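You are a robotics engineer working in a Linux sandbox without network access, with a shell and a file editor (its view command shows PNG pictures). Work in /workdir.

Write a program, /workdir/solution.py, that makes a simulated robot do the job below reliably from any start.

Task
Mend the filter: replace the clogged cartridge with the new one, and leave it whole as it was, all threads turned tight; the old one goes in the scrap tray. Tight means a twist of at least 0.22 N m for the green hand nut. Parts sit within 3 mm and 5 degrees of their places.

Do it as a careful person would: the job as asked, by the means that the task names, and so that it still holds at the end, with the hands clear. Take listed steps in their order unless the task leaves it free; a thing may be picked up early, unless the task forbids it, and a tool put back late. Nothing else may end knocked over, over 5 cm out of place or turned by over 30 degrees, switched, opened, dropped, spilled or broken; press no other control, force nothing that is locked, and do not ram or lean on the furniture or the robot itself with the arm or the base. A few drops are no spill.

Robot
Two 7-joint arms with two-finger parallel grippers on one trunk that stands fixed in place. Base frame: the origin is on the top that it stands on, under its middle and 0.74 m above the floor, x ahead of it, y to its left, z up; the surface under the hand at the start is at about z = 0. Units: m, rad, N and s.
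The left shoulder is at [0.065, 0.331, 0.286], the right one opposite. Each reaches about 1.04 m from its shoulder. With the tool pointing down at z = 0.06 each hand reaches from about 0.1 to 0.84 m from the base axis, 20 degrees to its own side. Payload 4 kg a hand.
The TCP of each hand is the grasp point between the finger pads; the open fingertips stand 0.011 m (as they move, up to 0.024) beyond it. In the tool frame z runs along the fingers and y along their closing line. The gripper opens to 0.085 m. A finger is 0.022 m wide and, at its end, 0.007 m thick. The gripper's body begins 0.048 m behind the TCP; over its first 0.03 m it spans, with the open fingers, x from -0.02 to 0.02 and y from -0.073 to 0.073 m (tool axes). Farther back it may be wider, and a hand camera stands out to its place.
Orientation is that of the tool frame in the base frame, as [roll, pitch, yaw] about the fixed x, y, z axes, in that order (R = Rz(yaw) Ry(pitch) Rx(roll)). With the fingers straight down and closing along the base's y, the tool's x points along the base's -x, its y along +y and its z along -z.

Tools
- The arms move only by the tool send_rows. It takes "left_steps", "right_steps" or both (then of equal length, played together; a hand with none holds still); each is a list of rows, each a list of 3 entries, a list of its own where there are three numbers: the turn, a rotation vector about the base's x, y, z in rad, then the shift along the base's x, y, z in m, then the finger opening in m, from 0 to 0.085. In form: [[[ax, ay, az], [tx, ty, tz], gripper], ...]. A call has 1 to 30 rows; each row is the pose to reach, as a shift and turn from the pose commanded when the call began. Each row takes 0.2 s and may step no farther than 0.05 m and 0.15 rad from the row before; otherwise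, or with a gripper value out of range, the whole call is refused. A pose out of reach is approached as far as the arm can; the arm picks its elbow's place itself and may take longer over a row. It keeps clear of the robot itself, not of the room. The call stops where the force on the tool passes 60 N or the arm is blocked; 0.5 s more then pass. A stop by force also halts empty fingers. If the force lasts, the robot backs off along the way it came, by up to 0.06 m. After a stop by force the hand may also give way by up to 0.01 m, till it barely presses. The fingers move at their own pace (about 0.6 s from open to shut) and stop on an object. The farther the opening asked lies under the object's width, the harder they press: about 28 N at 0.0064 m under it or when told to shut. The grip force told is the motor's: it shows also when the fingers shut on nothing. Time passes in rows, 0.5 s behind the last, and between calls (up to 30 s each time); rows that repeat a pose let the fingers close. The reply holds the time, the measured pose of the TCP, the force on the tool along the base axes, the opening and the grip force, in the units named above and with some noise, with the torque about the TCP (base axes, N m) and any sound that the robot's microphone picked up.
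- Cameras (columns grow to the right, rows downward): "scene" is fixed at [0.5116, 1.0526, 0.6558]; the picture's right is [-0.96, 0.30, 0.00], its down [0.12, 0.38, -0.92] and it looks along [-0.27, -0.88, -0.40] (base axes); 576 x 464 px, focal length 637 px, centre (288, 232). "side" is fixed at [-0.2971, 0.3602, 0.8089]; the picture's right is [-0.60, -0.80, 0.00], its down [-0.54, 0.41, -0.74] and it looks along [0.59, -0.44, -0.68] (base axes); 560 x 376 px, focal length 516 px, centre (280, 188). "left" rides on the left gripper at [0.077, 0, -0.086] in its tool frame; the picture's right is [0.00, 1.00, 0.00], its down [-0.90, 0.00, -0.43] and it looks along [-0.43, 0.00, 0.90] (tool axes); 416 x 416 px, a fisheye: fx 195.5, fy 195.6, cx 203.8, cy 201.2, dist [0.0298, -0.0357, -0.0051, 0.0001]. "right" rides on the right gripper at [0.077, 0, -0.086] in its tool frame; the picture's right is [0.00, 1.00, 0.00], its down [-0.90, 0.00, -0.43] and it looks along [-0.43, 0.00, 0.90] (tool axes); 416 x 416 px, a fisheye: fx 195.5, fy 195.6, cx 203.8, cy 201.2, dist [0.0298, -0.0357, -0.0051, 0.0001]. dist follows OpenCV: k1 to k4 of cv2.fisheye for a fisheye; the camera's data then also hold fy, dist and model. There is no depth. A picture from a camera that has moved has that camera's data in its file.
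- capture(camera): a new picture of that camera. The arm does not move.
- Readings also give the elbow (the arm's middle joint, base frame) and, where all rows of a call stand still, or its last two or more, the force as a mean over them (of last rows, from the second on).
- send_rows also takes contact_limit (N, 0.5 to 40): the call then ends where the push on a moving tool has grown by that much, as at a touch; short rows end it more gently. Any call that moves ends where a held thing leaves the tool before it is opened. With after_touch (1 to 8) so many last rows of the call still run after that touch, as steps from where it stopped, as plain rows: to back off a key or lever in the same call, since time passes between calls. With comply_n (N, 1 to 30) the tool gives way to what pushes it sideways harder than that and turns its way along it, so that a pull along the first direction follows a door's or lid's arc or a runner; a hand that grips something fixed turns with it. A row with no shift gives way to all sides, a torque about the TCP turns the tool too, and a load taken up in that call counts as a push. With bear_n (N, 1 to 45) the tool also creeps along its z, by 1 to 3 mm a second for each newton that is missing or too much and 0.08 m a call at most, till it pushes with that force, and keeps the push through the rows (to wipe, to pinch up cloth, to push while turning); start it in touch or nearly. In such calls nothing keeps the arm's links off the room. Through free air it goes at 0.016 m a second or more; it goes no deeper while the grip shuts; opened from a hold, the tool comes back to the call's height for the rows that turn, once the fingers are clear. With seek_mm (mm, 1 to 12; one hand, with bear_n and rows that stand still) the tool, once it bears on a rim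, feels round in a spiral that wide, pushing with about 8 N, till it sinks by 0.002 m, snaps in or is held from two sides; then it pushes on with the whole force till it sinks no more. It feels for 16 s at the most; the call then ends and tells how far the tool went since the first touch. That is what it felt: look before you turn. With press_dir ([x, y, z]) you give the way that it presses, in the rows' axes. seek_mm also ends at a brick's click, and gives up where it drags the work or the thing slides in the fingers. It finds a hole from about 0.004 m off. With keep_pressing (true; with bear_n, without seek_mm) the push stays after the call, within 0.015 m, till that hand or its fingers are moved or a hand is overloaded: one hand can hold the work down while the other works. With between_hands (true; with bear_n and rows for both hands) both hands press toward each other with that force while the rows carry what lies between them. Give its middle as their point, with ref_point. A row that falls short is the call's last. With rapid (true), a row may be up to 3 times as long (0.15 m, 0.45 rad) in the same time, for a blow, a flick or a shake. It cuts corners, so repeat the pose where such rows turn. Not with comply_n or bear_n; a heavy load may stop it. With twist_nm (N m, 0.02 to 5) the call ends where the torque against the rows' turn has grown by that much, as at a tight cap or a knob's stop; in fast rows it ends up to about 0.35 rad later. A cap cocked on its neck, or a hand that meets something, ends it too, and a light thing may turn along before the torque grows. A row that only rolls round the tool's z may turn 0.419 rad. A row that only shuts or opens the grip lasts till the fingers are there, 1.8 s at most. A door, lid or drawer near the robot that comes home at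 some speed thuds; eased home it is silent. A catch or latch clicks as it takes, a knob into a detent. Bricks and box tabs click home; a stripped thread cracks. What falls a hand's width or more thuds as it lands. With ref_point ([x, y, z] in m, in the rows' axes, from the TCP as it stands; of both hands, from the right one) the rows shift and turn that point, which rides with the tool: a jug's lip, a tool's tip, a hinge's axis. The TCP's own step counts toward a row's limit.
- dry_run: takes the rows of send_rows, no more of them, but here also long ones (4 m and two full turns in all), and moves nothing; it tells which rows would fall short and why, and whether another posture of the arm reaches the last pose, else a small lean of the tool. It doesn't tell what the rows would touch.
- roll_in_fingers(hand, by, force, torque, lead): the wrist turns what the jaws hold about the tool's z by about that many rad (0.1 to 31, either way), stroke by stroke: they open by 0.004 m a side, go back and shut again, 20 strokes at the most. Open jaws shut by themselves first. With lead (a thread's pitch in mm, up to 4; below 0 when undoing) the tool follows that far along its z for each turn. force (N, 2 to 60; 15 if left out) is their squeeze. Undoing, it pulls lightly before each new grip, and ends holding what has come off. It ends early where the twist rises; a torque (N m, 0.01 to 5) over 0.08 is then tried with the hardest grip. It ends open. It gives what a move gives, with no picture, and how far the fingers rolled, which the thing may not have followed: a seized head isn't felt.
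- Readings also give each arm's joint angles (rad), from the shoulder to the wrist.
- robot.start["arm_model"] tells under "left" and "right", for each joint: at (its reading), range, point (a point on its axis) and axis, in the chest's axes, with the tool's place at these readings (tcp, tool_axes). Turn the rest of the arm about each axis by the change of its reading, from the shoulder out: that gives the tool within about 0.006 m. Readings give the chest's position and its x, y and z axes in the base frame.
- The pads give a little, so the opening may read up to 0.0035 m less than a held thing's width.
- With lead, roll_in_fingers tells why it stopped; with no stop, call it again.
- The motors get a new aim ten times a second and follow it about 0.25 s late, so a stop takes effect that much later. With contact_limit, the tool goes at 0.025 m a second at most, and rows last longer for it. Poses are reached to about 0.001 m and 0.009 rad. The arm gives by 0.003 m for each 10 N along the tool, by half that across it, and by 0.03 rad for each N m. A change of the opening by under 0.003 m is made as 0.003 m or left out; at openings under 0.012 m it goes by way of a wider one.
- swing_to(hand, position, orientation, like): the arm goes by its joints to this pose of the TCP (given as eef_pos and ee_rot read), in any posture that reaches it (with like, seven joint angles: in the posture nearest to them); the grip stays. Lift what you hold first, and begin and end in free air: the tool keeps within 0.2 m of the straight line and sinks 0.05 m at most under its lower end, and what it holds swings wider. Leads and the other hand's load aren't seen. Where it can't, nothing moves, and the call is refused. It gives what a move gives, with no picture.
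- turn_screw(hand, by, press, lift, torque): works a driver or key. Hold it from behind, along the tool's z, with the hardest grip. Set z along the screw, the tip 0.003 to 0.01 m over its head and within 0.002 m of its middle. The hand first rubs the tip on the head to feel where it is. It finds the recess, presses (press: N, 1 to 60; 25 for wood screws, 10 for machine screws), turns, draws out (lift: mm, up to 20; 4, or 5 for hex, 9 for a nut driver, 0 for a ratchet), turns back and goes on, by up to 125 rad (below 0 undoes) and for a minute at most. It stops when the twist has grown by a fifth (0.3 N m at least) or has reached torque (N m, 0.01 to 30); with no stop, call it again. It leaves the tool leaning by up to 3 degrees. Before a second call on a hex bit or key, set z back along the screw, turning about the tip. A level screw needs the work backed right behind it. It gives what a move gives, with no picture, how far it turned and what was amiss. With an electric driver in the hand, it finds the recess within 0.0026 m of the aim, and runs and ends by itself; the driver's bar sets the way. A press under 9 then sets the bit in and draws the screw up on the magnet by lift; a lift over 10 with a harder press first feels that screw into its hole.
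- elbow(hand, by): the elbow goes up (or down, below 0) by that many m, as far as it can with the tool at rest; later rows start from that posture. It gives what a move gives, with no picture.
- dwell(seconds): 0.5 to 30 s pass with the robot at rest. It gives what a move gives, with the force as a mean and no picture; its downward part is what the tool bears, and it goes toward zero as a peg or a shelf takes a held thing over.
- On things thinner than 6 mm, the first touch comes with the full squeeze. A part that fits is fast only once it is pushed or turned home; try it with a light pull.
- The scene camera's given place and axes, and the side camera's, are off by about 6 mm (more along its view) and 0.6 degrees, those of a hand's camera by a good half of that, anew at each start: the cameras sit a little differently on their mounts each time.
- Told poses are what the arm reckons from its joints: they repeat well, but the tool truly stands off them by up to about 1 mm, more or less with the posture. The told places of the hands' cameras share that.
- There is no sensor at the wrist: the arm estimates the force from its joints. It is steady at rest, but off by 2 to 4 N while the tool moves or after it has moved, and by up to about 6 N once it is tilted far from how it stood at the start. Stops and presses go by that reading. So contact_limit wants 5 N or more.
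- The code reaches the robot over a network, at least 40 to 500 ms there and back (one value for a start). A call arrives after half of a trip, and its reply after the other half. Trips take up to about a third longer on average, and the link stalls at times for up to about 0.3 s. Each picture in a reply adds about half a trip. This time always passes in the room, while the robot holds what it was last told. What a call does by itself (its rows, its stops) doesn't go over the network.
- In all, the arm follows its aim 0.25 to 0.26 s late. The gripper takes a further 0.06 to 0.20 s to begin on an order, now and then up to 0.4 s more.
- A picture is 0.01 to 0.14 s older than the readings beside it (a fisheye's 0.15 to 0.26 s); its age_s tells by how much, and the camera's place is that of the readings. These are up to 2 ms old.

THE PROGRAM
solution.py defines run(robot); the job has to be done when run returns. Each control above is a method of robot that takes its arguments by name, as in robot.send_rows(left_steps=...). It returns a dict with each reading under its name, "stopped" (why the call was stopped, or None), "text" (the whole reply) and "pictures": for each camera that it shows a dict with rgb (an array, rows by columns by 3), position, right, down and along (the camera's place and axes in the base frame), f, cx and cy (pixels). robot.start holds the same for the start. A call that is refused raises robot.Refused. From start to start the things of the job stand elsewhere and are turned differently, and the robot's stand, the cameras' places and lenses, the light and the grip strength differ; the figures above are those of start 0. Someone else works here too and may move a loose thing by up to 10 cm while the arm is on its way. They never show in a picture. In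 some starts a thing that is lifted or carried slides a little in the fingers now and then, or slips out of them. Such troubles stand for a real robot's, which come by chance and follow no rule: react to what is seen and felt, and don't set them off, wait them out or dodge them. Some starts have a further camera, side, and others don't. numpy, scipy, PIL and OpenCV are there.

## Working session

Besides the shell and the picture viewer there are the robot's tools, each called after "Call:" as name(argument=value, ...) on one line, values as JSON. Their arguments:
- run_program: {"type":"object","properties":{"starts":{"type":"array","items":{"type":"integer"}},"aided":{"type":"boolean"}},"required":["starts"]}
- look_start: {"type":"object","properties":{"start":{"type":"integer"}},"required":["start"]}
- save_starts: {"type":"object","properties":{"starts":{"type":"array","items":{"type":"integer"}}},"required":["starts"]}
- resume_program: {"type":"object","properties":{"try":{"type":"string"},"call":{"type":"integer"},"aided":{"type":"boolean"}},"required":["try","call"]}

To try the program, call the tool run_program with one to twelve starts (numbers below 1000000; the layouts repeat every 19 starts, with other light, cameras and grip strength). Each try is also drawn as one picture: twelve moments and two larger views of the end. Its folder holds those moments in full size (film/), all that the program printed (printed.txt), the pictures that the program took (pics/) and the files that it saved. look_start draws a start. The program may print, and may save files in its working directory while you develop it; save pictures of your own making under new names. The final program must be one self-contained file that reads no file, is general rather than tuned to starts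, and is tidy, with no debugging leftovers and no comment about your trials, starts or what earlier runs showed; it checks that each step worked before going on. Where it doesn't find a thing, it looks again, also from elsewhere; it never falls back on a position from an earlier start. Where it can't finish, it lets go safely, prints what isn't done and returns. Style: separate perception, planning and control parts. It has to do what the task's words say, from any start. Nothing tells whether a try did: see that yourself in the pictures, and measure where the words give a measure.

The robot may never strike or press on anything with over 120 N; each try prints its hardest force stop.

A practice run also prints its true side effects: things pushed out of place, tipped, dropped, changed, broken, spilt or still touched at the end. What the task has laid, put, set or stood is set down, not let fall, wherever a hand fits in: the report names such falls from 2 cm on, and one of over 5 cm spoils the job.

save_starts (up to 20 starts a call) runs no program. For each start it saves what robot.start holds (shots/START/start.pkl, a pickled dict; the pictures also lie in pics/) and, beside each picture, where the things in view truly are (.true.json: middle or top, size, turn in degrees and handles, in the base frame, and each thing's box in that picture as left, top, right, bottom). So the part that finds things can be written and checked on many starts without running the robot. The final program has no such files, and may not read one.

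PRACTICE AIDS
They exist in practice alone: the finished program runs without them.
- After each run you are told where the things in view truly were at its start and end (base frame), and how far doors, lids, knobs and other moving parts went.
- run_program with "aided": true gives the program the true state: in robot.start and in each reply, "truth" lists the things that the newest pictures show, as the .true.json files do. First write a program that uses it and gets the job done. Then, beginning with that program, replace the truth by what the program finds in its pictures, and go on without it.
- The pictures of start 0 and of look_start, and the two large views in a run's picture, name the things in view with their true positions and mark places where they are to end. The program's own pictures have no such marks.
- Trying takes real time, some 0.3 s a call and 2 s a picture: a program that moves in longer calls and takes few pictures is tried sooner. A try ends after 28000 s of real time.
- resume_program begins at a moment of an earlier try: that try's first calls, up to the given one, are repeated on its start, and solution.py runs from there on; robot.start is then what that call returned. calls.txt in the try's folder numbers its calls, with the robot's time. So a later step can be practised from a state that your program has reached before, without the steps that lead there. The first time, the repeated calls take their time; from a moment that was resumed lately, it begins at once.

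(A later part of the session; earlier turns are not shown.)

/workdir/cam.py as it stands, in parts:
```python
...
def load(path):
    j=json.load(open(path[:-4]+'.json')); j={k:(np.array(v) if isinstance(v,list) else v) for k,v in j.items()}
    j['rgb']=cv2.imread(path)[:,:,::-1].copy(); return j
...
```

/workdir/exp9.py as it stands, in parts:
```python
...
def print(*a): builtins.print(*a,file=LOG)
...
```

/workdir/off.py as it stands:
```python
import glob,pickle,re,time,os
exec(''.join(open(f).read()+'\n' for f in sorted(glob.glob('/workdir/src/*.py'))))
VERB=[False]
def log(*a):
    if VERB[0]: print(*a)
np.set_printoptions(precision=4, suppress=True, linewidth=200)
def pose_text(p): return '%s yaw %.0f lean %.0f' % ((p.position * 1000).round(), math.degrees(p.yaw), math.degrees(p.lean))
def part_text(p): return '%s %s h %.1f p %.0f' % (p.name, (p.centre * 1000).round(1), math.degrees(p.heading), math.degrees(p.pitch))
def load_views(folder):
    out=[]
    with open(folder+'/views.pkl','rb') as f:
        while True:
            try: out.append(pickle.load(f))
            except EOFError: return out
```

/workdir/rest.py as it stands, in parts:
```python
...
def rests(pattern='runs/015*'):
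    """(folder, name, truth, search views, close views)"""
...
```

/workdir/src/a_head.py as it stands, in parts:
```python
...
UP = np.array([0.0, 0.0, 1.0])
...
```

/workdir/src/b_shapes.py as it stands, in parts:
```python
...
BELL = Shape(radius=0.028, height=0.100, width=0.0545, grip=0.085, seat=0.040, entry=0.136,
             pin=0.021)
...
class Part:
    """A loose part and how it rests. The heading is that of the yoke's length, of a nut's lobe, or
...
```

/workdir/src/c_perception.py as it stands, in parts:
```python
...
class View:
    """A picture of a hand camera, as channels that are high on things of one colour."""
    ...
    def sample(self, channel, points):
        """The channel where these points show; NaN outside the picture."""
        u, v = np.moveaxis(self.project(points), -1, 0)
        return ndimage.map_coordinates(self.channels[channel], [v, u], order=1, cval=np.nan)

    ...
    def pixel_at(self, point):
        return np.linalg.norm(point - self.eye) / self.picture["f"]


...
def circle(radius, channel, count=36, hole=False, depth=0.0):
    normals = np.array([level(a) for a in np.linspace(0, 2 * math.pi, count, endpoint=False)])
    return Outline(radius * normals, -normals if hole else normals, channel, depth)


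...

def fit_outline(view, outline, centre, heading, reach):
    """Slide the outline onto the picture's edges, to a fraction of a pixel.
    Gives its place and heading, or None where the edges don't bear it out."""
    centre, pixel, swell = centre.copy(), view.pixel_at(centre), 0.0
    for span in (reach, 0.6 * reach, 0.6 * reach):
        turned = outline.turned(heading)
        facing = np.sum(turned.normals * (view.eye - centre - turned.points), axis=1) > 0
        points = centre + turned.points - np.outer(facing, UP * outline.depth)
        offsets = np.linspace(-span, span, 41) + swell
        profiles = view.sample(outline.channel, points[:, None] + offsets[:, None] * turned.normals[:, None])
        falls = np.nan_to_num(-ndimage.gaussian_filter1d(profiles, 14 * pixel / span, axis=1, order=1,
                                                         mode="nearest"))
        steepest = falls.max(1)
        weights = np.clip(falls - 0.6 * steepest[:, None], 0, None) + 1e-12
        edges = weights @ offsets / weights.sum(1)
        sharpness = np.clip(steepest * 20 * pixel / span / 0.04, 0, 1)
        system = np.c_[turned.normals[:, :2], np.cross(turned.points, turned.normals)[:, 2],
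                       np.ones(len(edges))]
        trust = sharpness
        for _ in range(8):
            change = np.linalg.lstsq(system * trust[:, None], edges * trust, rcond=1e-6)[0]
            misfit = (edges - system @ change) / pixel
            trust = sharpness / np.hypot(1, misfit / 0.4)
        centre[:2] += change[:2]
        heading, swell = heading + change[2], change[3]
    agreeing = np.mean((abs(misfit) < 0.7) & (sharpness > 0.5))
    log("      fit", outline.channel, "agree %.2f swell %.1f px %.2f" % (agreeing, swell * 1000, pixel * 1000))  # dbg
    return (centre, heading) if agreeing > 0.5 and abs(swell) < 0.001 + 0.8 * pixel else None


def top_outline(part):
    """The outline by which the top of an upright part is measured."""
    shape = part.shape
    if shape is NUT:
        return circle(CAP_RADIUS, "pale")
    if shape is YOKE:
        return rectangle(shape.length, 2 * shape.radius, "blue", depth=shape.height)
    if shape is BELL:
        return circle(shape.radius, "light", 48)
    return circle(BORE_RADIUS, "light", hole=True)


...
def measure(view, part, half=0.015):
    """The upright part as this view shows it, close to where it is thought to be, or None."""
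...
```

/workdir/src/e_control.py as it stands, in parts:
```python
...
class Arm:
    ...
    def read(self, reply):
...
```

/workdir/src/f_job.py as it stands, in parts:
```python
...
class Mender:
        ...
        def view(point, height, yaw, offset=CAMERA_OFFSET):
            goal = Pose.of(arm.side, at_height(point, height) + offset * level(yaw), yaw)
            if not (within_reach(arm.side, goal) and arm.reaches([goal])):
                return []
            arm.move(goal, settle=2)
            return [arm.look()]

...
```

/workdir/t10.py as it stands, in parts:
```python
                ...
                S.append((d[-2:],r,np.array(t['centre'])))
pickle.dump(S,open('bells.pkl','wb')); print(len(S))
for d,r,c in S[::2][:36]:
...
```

```bash
cd /workdir && python - <<'E'
from off import *
B=pickle.load(open('bells.pkl','rb'))
ims=[]
for k in (0,1,2,5,6,7,22,23,24,20,21,30):
    s,r,t=B[k]; im=r['picture']['rgb'][...,::-1][60:360,58:358].copy(); cv2.putText(im,'%s %d'%(s,r['n']),(4,16),0,0.5,(0,255,255),1); ims.append(im)
cv2.imwrite('v/a.png',np.vstack([np.hstack(ims[i:i+4]) for i in range(0,len(ims),4)]))
E
grep -n "bell" runs/014_start39/log.txt | grep -v " T " | head -40; grep -n "bell" runs/014_start42/log.txt | head -70
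```

```text
355: 417.6 STEP take off the bell
356: 417.6   go the bell left cost 0.90 [188.7  70.1 125. ] yaw 135 lean 0 3
363: 427.6       match bell 0.85 [187.3  70.1 140. ]
365: 427.6   sight bell [188.7  70.1  90. ] h 90.0 p 0 -> bell [189.   69.8  90. ] h 90.0 p 0
371: 434.4       match bell 0.63 [191.8  67.  140. ]
373: 434.4   in hand bell [189.   69.8  90. ] h 90.0 p 0 -> None
399: 460.4       match bell 0.99 [283.7 366.5 100. ]
401: 460.4   sight bell [283.7 365.1  50. ] h 269.9 p 0 -> bell [282.8 366.1  50. ] h 269.9 p 0
478: 525.3 STEP fit the bell
479: 525.3   go the bell left cost 0.04 [282.8 366.1  85. ] yaw 240 lean 0 3
484: 532.5       match bell 0.98 [282.8 366.1 100. ]
486: 532.5   sight bell [282.8 366.1  50. ] h 269.9 p 0 -> bell [282.9 365.9  50. ] h 269.9 p 0
492: 539.3       match bell 0.89 [282.9 365.9 100. ]
494: 539.3   in hand bell [282.9 365.9  50. ] h 269.9 p 0 -> bell [283.1 366.4  50. ] h 269.9 p 0
511: 558.8       match bell 0.62 [177.5  79.9 140. ]
513: 558.8   seated? bell [188.7  70.1  90. ] h 134.9 p 0 -> bell [181.2  76.9  90. ] h 134.9 p 0
521: 561.8       match bell 0.6 [178.9  78.5 140. ]
523: 561.8   seated? bell [188.7  70.1  90. ] h 134.9 p 0 -> None
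531: 564.6       match bell 0.61 [178.9  81.3 140. ]
533: 564.6   seated? bell [188.7  70.1  90. ] h 134.9 p 0 -> None
540: 567.4       match bell 0.6 [177.5  81.3 140. ]
542: 567.4   seated? bell [188.7  70.1  90. ] h 134.9 p 0 -> None
551: 570.3       match bell 0.58 [176.1  81.3 140. ]
553: 570.3   seated? bell [188.7  70.1  90. ] h 134.9 p 0 -> None
561: 573.2       match bell 0.59 [174.7  79.9 140. ]
563: 573.2   seated? bell [188.7  70.1  90. ] h 134.9 p 0 -> None
571: 576.3       match bell 0.64 [177.5  78.5 140. ]
573: 576.3   seated? bell [188.7  70.1  90. ] h 134.9 p 0 -> bell [180.6  75.9  90. ] h 134.9 p 0
582: 579.2       match bell 0.61 [178.9  78.5 140. ]
584: 579.2   seated? bell [188.7  70.1  90. ] h 134.9 p 0 -> None
593: 582.2       match bell 0.63 [180.3  79.9 140. ]
595: 582.2   seated? bell [188.7  70.1  90. ] h 134.9 p 0 -> None
602: 584.9       match bell 0.64 [178.9  82.7 140. ]
604: 584.9   seated? bell [188.7  70.1  90. ] h 134.9 p 0 -> None
611: 587.8       match bell 0.63 [178.9  84.1 140. ]
613: 587.8   seated? bell [188.7  70.1  90. ] h 134.9 p 0 -> None
621: 590.7       match bell 0.6 [176.1  82.7 140. ]
623: 590.7   seated? bell [188.7  70.1  90. ] h 134.9 p 0 -> None
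631: 593.6       match bell 0.64 [173.3  82.7 140. ]
633: 593.6   seated? bell [188.7  70.1  90. ] h 134.9 p 0 -> None
3:   0.0         T filter bell [0.189, 0.02, 0.101] yaw -90.0 tilt 0
361: 459.9 STEP take off the bell
365: 469.0   go the bell left cost 0.90 [188.6  19.6 125. ] yaw 135 lean 0 3
369: 473.7       match bell 0.84 [187.2  19.6 140. ]
371: 473.7   sight bell [188.6  19.6  90. ] h 90.1 p 0 -> bell [189.   19.3  90. ] h 90.1 p 0
376: 480.9       match bell 0.64 [173.6  24.9 140. ]
378: 480.9   in hand bell [189.   19.3  90. ] h 90.1 p 0 -> None
380: 486.1         T filter bell [0.188, 0.02, 0.197] yaw -90.0 tilt 0
382: 487.0         T filter bell [0.188, 0.02, 0.201] yaw -90.0 tilt 0
385: 489.4         T filter bell [0.188, 0.02, 0.272] yaw -90.0 tilt 0
387: 492.4         T filter bell [0.078, -0.14, 0.19] yaw -90.0 tilt 0
389: 497.1         T filter bell [0.077, -0.14, 0.094] yaw -90.0 tilt 0
391: 498.3         T filter bell [0.078, -0.14, 0.085] yaw -90.0 tilt 0
393: 501.3         T filter bell [0.078, -0.14, 0.061] yaw -90.0 tilt 0
398: 504.6       match bell 0.99 [  78.6 -141.8  100. ]
400: 504.6   sight bell [  78.6 -140.4   50. ] h 135.1 p 0 -> bell [  78.4 -141.2   50. ] h 135.1 p 0
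487: 576.5 STEP fit the bell
488: 576.5   go the bell left cost 0.04 [  78.4 -141.2   85. ] yaw 135 lean 0 3
492: 581.3       match bell 0.99 [  78.4 -141.2  100. ]
494: 581.3   sight bell [  78.4 -141.2   50. ] h 135.1 p 0 -> bell [  78.2 -141.    50. ] h 135.1 p 0
498: 588.7         T filter bell [0.078, -0.141, 0.061] yaw -91.0 tilt 0
500: 588.7       match bell 0.68 [  65.6 -135.4  100. ]
502: 588.7   in hand bell [  78.2 -141.    50. ] h 135.1 p 0 -> None
505: 591.0         T filter bell [0.087, -0.14, 0.061] yaw -96.0 tilt 0
506: 591.0 TROUBLE the bell slipped out of the fingers
517: 601.2       match bell 0.98 [  86.4 -139.7  100. ]
519: 601.2   found bell [  87.2 -140.6   50. ] h 0.0 p 0
520: 601.2   go the bell left cost 0.03 [  87.2 -140.6   85. ] yaw 120 lean 0 3
524: 605.8       match bell 0.99 [  87.2 -140.6  100. ]
526: 605.8   sight bell [  87.2 -140.6   50. ] h 0.0 p 0 -> bell [  86.9 -140.6   50. ] h 0.0 p 0
530: 612.8         T filter bell [0.086, -0.14, 0.061] yaw -96.0 tilt 0
532: 612.8       match bell 0.74 [  86.9 -143.4  100. ]
534: 612.8   in hand bell [  86.9 -140.6   50. ] h 0.0 p 0 -> bell [  86.4 -142.    50. ] h 0.0 p 0
537: 615.6         T filter bell [0.071, -0.151, 0.061] yaw -86.0 tilt 0
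538: 615.6 TROUBLE the bell slipped out of the fingers
549: 625.7       match bell 0.99 [  70.8 -151.   100. ]
551: 625.7   found bell [  70.8 -151.7   50. ] h 0.0 p 0
552: 625.7   go the bell left cost 0.04 [  70.8 -151.7   85. ] yaw 135 lean 0 3
556: 631.5       match bell 0.99 [  70.8 -151.7  100. ]
558: 631.5   sight bell [  70.8 -151.7   50. ] h 0.0 p 0 -> bell [  70.9 -151.5   50. ] h -0.0 p 0
562: 638.7         T filter bell [0.07, -0.152, 0.061] yaw -86.0 tilt 0
564: 638.7       match bell 0.66 [  65.3 -138.9  100. ]
566: 638.7   in hand bell [  70.9 -151.5   50. ] h -0.0 p 0 -> None
569: 641.5         T filter bell [0.07, -0.151, 0.272] yaw -86.0 tilt 0
571: 644.0         T filter bell [0.188, 0.019, 0.261] yaw -87.0 tilt 0
573: 647.6         T filter bell [0.188, 0.019, 0.198] yaw -86.0 tilt 0
575: 649.0         T filter bell [0.188, 0.019, 0.201] yaw -86.0 tilt 0
577: 653.8         T filter bell [0.188, 0.02, 0.141] yaw -86.0 tilt 0
579: 657.7         T filter bell [0.188, 0.02, 0.101] yaw -86.0 tilt 0
584: 661.0       match bell 0.83 [187.2  19.6 140. ]
586: 661.0   sight bell [188.6  19.6  90. ] h -44.9 p 0 -> bell [188.4  19.   90. ] h -44.9 p 0
929:1009.6         T filter bell [0.188, 0.02, 0.1] yaw -86.0 tilt 0
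```

View /workdir/v/a.png

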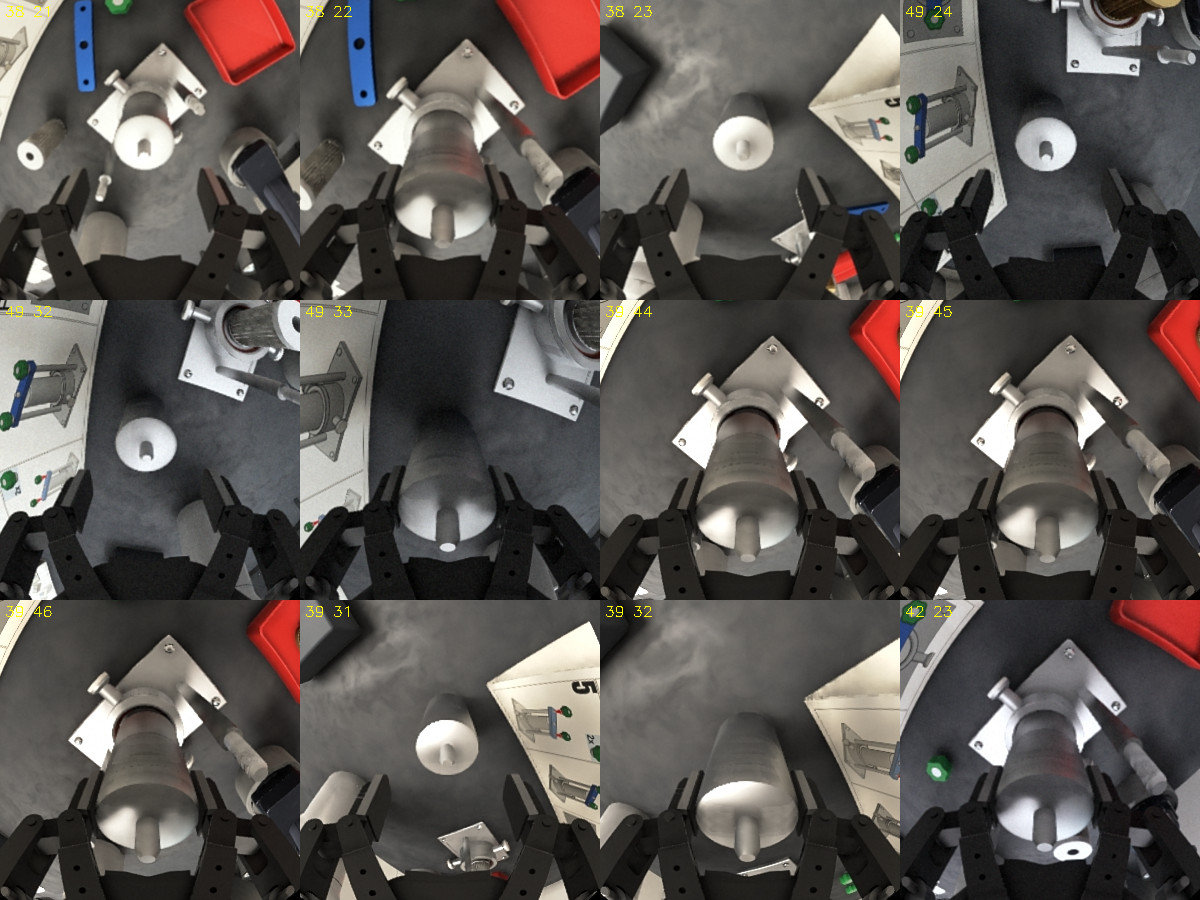

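```bash
cd /workdir && sed -n 478,530p runs/014_start39/log.txt | cut -c1-210; grep -n "survey" runs/014_start39/log.txt | cut -c1-400; grep -c "lower short" runs/014*/log.txt; grep -h "lower short" runs/01[234]*/log.txt | awk '{print $4}' | sort -n | uniq -c | tr '\n' ';'
```

```text
 525.3 STEP fit the bell
 525.3   go the bell left cost 0.04 [282.8 366.1  85. ] yaw 240 lean 0 3
 526.9         . left [188.9  69.1 215.4] yaw 120 lean 0 gap 60.5 gf 0.1 F [0.3, -2.3, 1.3] tw 0.150 elb [0.08 0.31 0.7 ] q7 -0.086  
 531.6         . left [283.  365.8 164.9] yaw 240 lean -0 gap 74.4 gf 0.0 F [0.8, -1.4, 0.5] tw 0.150 elb [0.07 0.33 0.71] q7 -0.841  
 532.5         . left [283.1 365.7 165. ] yaw 240 lean -0 gap 74.4 gf 0.1 F [0.8, -1.5, 0.5] tw 0.170 elb [0.07 0.33 0.71] q7 -0.841  
 532.5         pic 31
 532.5       match bell 0.98 [282.8 366.1 100. ]
 532.5       fit light agree 0.96 swell -1.2 px 0.85
 532.5   sight bell [282.8 366.1  50. ] h 269.9 p 0 -> bell [282.9 365.9  50. ] h 269.9 p 0
 536.8         . left [282.6 366.5  84.2] yaw 240 lean 0 gap 74.4 gf 0.1 F [0.7, -1.3, 0.9] tw 0.290 elb [0.18 0.32 0.69] q7 -0.578  
 537.9         . left [282.3 365.1  85.1] yaw 240 lean 0 gap 74.4 gf 0.1 F [0.3, -2.7, -0.4] tw 0.230 elb [0.18 0.32 0.69] q7 -0.583  
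 539.3         . left [283.2 365.3  85.2] yaw 240 lean 0 gap 56.1 gf 32.4 F [1.2, -1.8, 1.1] tw 0.120 elb [0.18 0.32 0.69] q7 -0.585  
 539.3         T filter bell [0.282, 0.365, 0.061] yaw 45.0 tilt 0
 539.3         pic 32
 539.3       match bell 0.89 [282.9 365.9 100. ]
 539.3       fit light agree 0.79 swell -1.2 px 0.53
 539.3   in hand bell [282.9 365.9  50. ] h 269.9 p 0 -> bell [283.1 366.4  50. ] h 269.9 p 0
 539.3   go the filter left cost 0.90 [187.6  70.3 125.2] yaw 135 lean 0 3
 541.9         . left [282.1 365.3 296.6] yaw 240 lean 0 gap 56.1 gf 31.7 F [0.9, -1.3, -1.8] tw 0.130 elb [-0.02  0.36  0.7 ] q7 -1.004  
 541.9         T filter bell [0.281, 0.365, 0.272] yaw 45.0 tilt 0
 546.2         . left [188.2  70.2 285.5] yaw 135 lean 0 gap 56.1 gf 31.4 F [0.6, -2.1, -2.3] tw 0.070 elb [0.06 0.34 0.71] q7 -0.319  
 546.2         T filter bell [0.188, 0.071, 0.261] yaw -60.0 tilt 0
 549.5         . left [187.4  70.5 223. ] yaw 135 lean 0 gap 56.1 gf 31.6 F [0.8, -1.8, -1.5] tw 0.310 elb [0.08 0.31 0.71] q7 -0.342  
 549.5         T filter bell [0.187, 0.072, 0.198] yaw -60.0 tilt 0
 550.7         . left [187.8  70.4 225.7] yaw 135 lean -0 gap 56.1 gf 32.4 F [0.5, -1.4, -2.3] tw 0.220 elb [0.08 0.31 0.71] q7 -0.351  
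 550.7         T filter bell [0.188, 0.072, 0.201] yaw -60.0 tilt 0
 555.4         . left [187.8  70.2 166. ] yaw 135 lean -0 gap 56.1 gf 31.5 F [0.3, -2.0, -1.3] tw 0.400 elb [0.11 0.28 0.7 ] q7 -0.367  
 555.4         T filter bell [0.187, 0.072, 0.142] yaw -60.0 tilt 1
 558.8         . left [187.4  70.1 132.6] yaw 135 lean -0 gap 56.1 gf 31.6 F [1.2, -2.6, -0.6] tw -0.010 elb [0.13 0.25 0.69] q7 -0.401 stopped in row 14 (left hand): the force on the tool changed by as much as
 558.8         T new cartridge [0.188, 0.07, 0.088] yaw 86.0 tilt 0
 558.8         T filter bell [0.187, 0.072, 0.108] yaw -60.0 tilt 2
 558.8   lower short 7.4 stopped in row 14 (left hand): the force on the tool changed by as much as was asked; the commanded pose now lies on the row's line, as far along as the tool got
 558.8         pic 33
 558.8       match bell 0.62 [177.5  79.9 140. ]
 558.8       fit light agree 0.56 swell 1.4 px 0.61
 558.8   seated? bell [188.7  70.1  90. ] h 134.9 p 0 -> bell [181.2  76.9  90. ] h 134.9 p 0
 560.3         . left [187.5  70.3 135.5] yaw 135 lean 0 gap 56.1 gf 32.1 F [0.5, -2.5, -0.6] tw 0.280 elb [0.12 0.25 0.69] q7 -0.424  
 560.3         T filter bell [0.187, 0.072, 0.111] yaw -60.0 tilt 2
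 561.8         . left [188.8  69.4 131.8] yaw 135 lean 1 gap 56.1 gf 32.0 F [1.2, -1.6, -1.6] tw 0.260 elb [0.12 0.25 0.69] q7 -0.419 stopped in row 4 (left hand): the force on the tool changed by as much as wa
 561.8         T new cartridge [0.188, 0.071, 0.088] yaw 85.0 tilt 0
 561.8         T filter bell [0.188, 0.071, 0.107] yaw -60.0 tilt 4
 561.8   lower short 6.6 stopped in row 4 (left hand): the force on the tool changed by as much as was asked; the commanded pose now lies on the row's line, as far along as the tool got
 561.8         pic 34
 561.8       match bell 0.6 [178.9  78.5 140. ]
 561.8       fit light agree 0.25 swell -0.1 px 0.60
 561.8   seated? bell [188.7  70.1  90. ] h 134.9 p 0 -> None
 563.4         . left [188.7  70.7 135.1] yaw 134 lean -0 gap 56.1 gf 32.1 F [-0.5, -2.2, -1.1] tw 0.140 elb [0.13 0.25 0.69] q7 -0.401  
 563.4         T new cartridge [0.189, 0.071, 0.088] yaw 83.0 tilt 0
 563.4         T filter bell [0.188, 0.072, 0.11] yaw -60.0 tilt 3
 564.6         . left [188.9  71.  132.3] yaw 135 lean 0 gap 56.1 gf 31.9 F [0.5, -2.1, -0.9] tw 0.110 elb [0.13 0.25 0.69] q7 -0.4 stopped in row 3 (left hand): the force on the tool changed by as much as was 
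 564.6         T filter bell [0.188, 0.072, 0.108] yaw -60.0 tilt 3
 564.6   lower short 7.1 stopped in row 3 (left hand): the force on the tool changed by as much as was asked; the commanded pose now lies on the row's line, as far along as the tool got
 564.6         pic 35
92:  70.9 survey {'right': array([[0.189 , 0.0128, 0.178 ],
runs/014_start39/log.txt:27
runs/014_start40/log.txt:0
runs/014_start41/log.txt:0
runs/014_start42/log.txt:16
runs/014_start43/log.txt:0
runs/014_start44/log.txt:0
runs/014_start45/log.txt:0
runs/014_start47/log.txt:0
runs/014_start54/log.txt:14
runs/014_start55/log.txt:0
runs/014_start71/log.txt:11
runs/014_start84/log.txt:5
      1 -4.2;      1 -3.4;      1 -1.1;      1 -0.7;      3 -0.6;      2 -0.5;      4 -0.3;      9 -0.2;      7 -0.1;      1 -0.0;     11 0.0;     16 0.1;      5 0.2;      6 0.3;      3 0.4;      1 0.5;      2 0.6;      1 2.6;      1 5.4;      1 5.7;      1 6.2;      1 6.4;      2 6.6;      1 7.1;      3 7.2;      3 7.3;      3 7.4;      4 7.6;      1 7.8;      1 7.9;      1 27.5;
```

```bash
cd /workdir && for d in runs/00* runs/01[0-4]*; do [ -f $d/log.txt ] && grep -q "left the tool" $d/log.txt && ! grep -q HOOK $d/log.txt && { echo "== $d"; grep -B1 -A4 "left the tool" $d/log.txt | grep -E "left the tool| T |TROUBLE" | sed -E 's/gf.*q7 [-0-9.]+//' | cut -c1-150; }; done; cat lg.sh; cat hooks/layout.py | head -20
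```

```text
== runs/011_start31
lift STOP right t 138.6 [0.1311 0.1842 0.1202] 216.4 0.0 gap 0.0297 0.1 F [0.7 0.3 0.4] q7 -1.086 elb [ 0.18 -0.08  0.6 ] (array([ 2.6, -4.9, 72.2]), 
== runs/011_start35
lift STOP right t 83.9 [0.039  0.1848 0.276 ] 318.2 0.1 gap 0.03 0.0 F [ 2.1 -0.4  1.4] q7 0.372 elb [ 0.19 -0.09  0.61] (array([-26.2,  68.4, 255.1])
== runs/012_start49
 910.1         . left [140.7 -36.8 233.4] yaw 122 lean 0 gap 17.3  stopped in row 14 (left hand): the held thing left the tool; the commanded pose is 
 910.1         T green hand nut [0.21, -0.038, 0.04] yaw -10.0 tilt 56
 910.1 TROUBLE the right nut slipped out of the fingers
 911.5         T green hand nut [0.287, -0.053, 0.013] yaw -148.0 tilt 180
== runs/012_start52
 240.6         T green hand nut [0.188, 0.015, 0.219] yaw 53.0 tilt 0
 244.9         . left [ 390.4 -104.3  154.9] yaw 135 lean -0 gap 20.4  stopped in row 18 (left hand): the held thing left the tool; the commanded pose
 244.9         T green hand nut [0.39, -0.103, 0.019] yaw -44.0 tilt 0
 244.9 TROUBLE the right nut slipped out of the fingers
 246.6         T green hand nut [0.39, -0.103, 0.013] yaw -44.0 tilt 0
== runs/014_start42
 591.0         . left [  78.4 -141.1  200.2] yaw 135 lean 0 gap 43.9  stopped in row 4 (left hand): the held thing left the tool; the commanded pose i
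 591.0         T filter bell [0.087, -0.14, 0.061] yaw -96.0 tilt 0
 591.0 TROUBLE the bell slipped out of the fingers
 615.6         . left [  86.8 -141.   295.3] yaw 120 lean 0 gap 43.9  stopped in row 7 (left hand): the held thing left the tool; the commanded pose i
 615.6         T filter bell [0.071, -0.151, 0.061] yaw -86.0 tilt 0
 615.6 TROUBLE the bell slipped out of the fingers
== runs/014_start54
 733.7         . left [280.3 361.4 233.4] yaw 315 lean 17 gap 16.4  stopped in row 6 (left hand): the held thing left the tool; the commanded pose is 
 733.7         T clamp yoke [0.237, 0.327, 0.006] yaw -22.0 tilt 180
 733.7 TROUBLE the yoke slipped out of the fingers
== runs/014_start84
 502.7         T new cartridge [0.157, -0.244, 0.256] yaw 153.0 tilt 0
 504.6         . left [ 128.1 -137.6  291.4] yaw 134 lean 0 gap 30.4  stopped in row 7 (left hand): the held thing left the tool; the commanded pose i
 504.6         T new cartridge [-0.043, -0.175, 0.022] yaw 154.0 tilt 90
 504.6 TROUBLE the new cartridge slipped out of the fingers
 506.0         T new cartridge [-0.045, -0.167, 0.02] yaw 160.0 tilt 90
#!/bin/bash
# lg.sh folder [from] [to] [all]
awk -v a=${2:-0} -v b=${3:-99999} '$1>=a && $1<=b' runs/$1/log.txt | if [ -z "$4" ]; then grep -v -E '  \. (left|right)|  pic |  match |  fit |undo rise|do up|    T '; else cat; fi | sed -E "s/stopped in row ([0-9]+) \((left|right) hand\): the force on the tool changed.*/TOUCH/; s/np.float64//g; s/array//g" | cut -c1-${W:-190}
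_LAYOUTS = {0: [0.27, 0.208, 0.048], 1: [0.27, 0.219, 0.048], 2: [0.228, 0.16, 0.048], 3: [0.284, 0.1, 0.048], 4: [0.089, 0.076, 0.048], 5: [0.192, 0.224, 0.048], 6: [0.321, 0.136, 0.048], 7: [0.186, 0.186, 0.048], 8: [0.157, -0.246, 0.048], 9: [0.162, 0.231, 0.048], 10: [0.213, 0.279, 0.048], 11: [0.224, -0.007, 0.048], 12: [0.133, 0.182, 0.048], 13: [0.077, 0.153, 0.048], 14: [0.057, 0.237, 0.048], 15: [0.218, 0.196, 0.048], 16: [0.039, 0.185, 0.048], 17: [0.135, -0.212, 0.048], 18: [0.156, 0.149, 0.048]}
def _layout(robot):
    c = [t['centre'] for t in robot.start['truth'] if t['name'] == 'new cartridge']
    return min(_LAYOUTS, key=lambda k: apart(_LAYOUTS[k], c[0])) if c else -1
```

```bash
cd /workdir && python - <<'E'
from rest import *
ims=[]
for c in rests():
    if c['t'] and c['t']['centre'][0]<0.1 and abs(c['t']['centre'][1])<0.12:
        for r in c['far'][1:2]+c['close'][:1]:
            im=r['picture']['rgb'][...,::-1][20:320,58:358].copy(); cv2.putText(im,'%s %s %d'%(c['d'][-2:],c['name'][:6],r['n']),(4,16),0,0.5,(0,255,255),1); ims.append(im)
ims=ims[:16]
while len(ims)%4: ims.append(ims[0]*0)
cv2.imwrite('v/a.png',np.vstack([np.hstack(ims[i:i+4]) for i in range(0,len(ims),4)]))
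E
```

```text
(no output)
```

View /workdir/v/a.png

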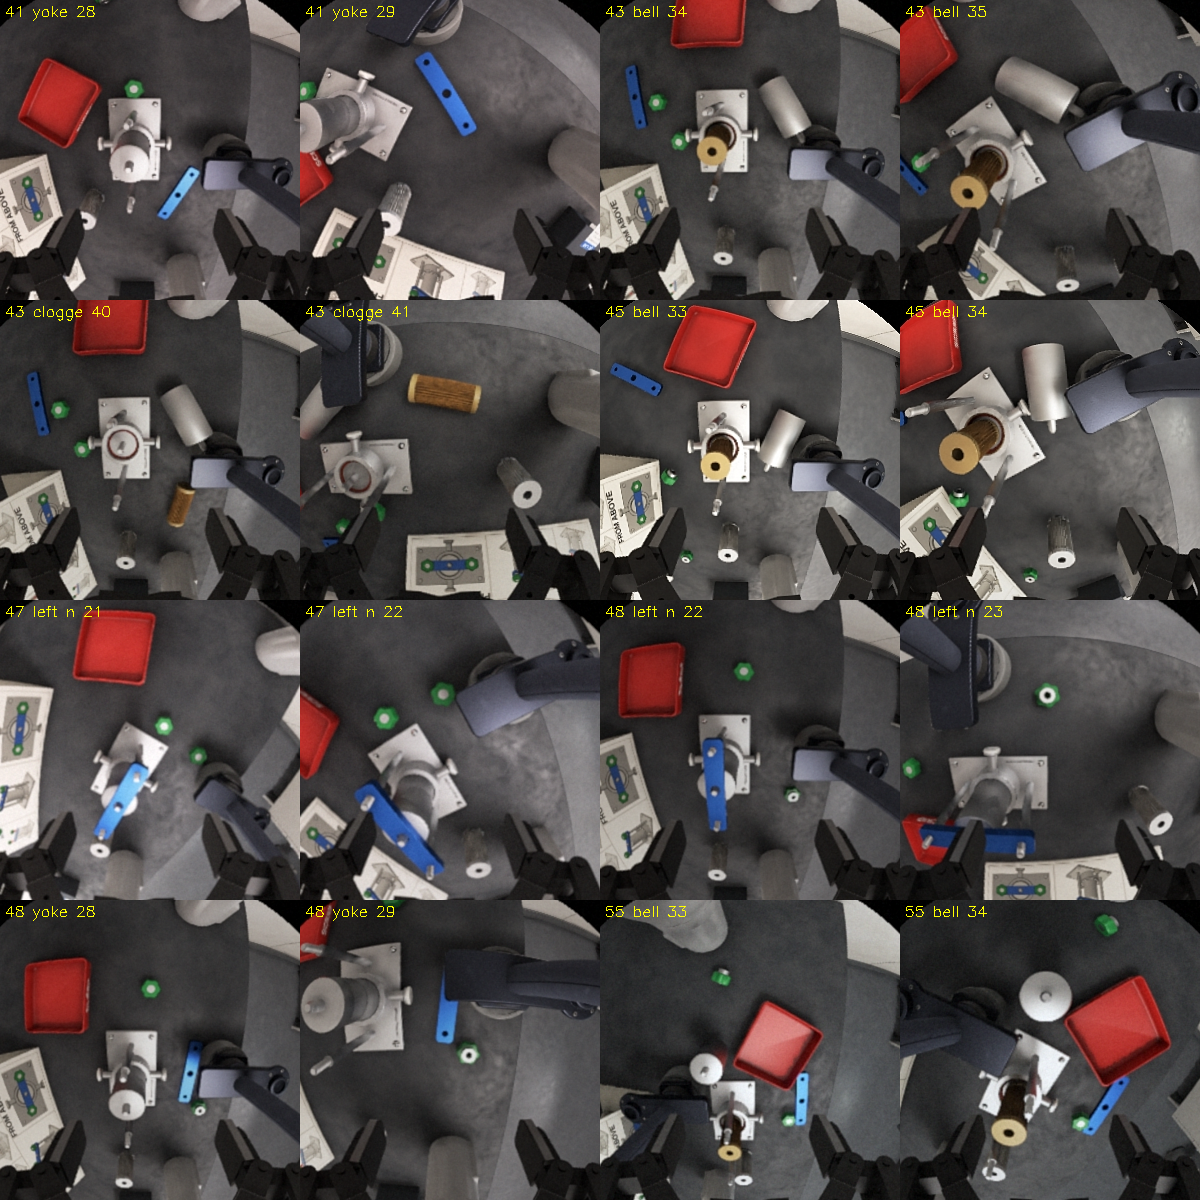

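```bash
cd /workdir && cp -r src src_v1 && python - <<'E'
import re
p='src/c_perception.py'; s=open(p).read()
old=s[s.index('def fit_outline('):s.index('def top_outline(')]
new='''def find_edges(view, channel, points, normals, span):
    """How far along each normal, within the span, the channel falls most steeply, in pixels; and
    how sharp that edge is, from 0 to 1."""
    pixel = view.pixel_at(points.mean(0))
    offsets = np.linspace(-span, span, 41)
    profiles = view.sample(channel, points[:, None] + offsets[:, None] * normals[:, None])
    falls = np.nan_to_num(-ndimage.gaussian_filter1d(profiles, 14 * pixel / span, axis=1, order=1, mode="nearest"))
    steepest = falls.max(1)
    weights = np.clip(falls - 0.6 * steepest[:, None], 0, None) + 1e-12
    return weights @ offsets / weights.sum(1) / pixel, np.clip(steepest * 500 * pixel / span, 0, 1)


def solve_edges(system, edges, sharpness, slack):
    """Least squares that disregards edges which are off by much more than the slack.
    Gives the solution, and which edges bear it out."""
    trust = sharpness
    for _ in range(8):
        change = np.linalg.lstsq(system * trust[:, None], edges * trust, rcond=1e-6)[0]
        misfit = (edges - system @ change) / slack
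        trust = sharpness / np.hypot(1, misfit)
    return change, (abs(misfit) < 1.75) & (sharpness > 0.5)


def fit_outline(view, outline, centre, heading, reach):
    """Slide the outline onto the picture's edges, to a fraction of a pixel.
    Gives its place and heading, or None where the edges don't bear it out."""
    centre, pixel, swell = centre.copy(), view.pixel_at(centre), 0.0
    for span in (reach, 0.6 * reach, 0.6 * reach):
        turned = outline.turned(heading)
        facing = np.sum(turned.normals * (view.eye - centre - turned.points), axis=1) > 0
        points = centre + turned.points + swell * turned.normals - np.outer(facing, UP * outline.depth)
        system = np.c_[turned.normals[:, :2], np.cross(turned.points, turned.normals)[:, 2], np.ones(len(points))]
        change, agreeing = solve_edges(system / pixel, *find_edges(view, outline.channel, points, turned.normals, span), 0.4)
        centre[:2] += change[:2]
        heading, swell = heading + change[2], swell + change[3]
    log("      fit", outline.channel, "agree %.2f swell %.1f px %.2f" % (agreeing.mean(), swell * 1000, pixel * 1000))  # dbg
    return (centre, heading) if agreeing.mean() > 0.5 and abs(swell) < 0.001 + 0.8 * pixel else None


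'''
s=s.replace(old,new); open(p,'w').write(s)
E
cat > t11.py <<'E'
from off import *
import off
B=pickle.load(open('bells.pkl','rb'))
for R in (0.028,0.027):
  off.top_outline=lambda part: circle(R,'light',48)
  E=[]
  for s,r,t in B:
    if r['gap']<0.06: continue
    v=View(r['picture'],r['mount']); t=np.array(t); p=Part('bell',BELL,'light',t-UP*0.011)
    m=measure(v,p)
    if not m: print('none',s,r['n']); continue
    d=m.centre-p.centre; E.append((d@r['axes'][:,0],d@r['axes'][:,1],t[2]>0.08))
  E=np.array(E)
  for k in (0,1): e=E[E[:,2]==k][:,:2]*1000; print(R,k,len(e),e.mean(0),e.std(0),abs(e).max(0))
E
python t11.py
```

```text
0.028 0 17 [ 0.7811 -0.2207] [0.752  0.5605] [2.2352 1.3132]
0.028 1 25 [ 0.4458 -0.1311] [0.6453 0.6162] [1.8415 1.1583]
0.027 0 17 [ 0.7811 -0.2207] [0.752  0.5605] [2.2352 1.3133]
0.027 1 25 [ 0.4458 -0.1312] [0.6453 0.616 ] [1.8415 1.1576]
```

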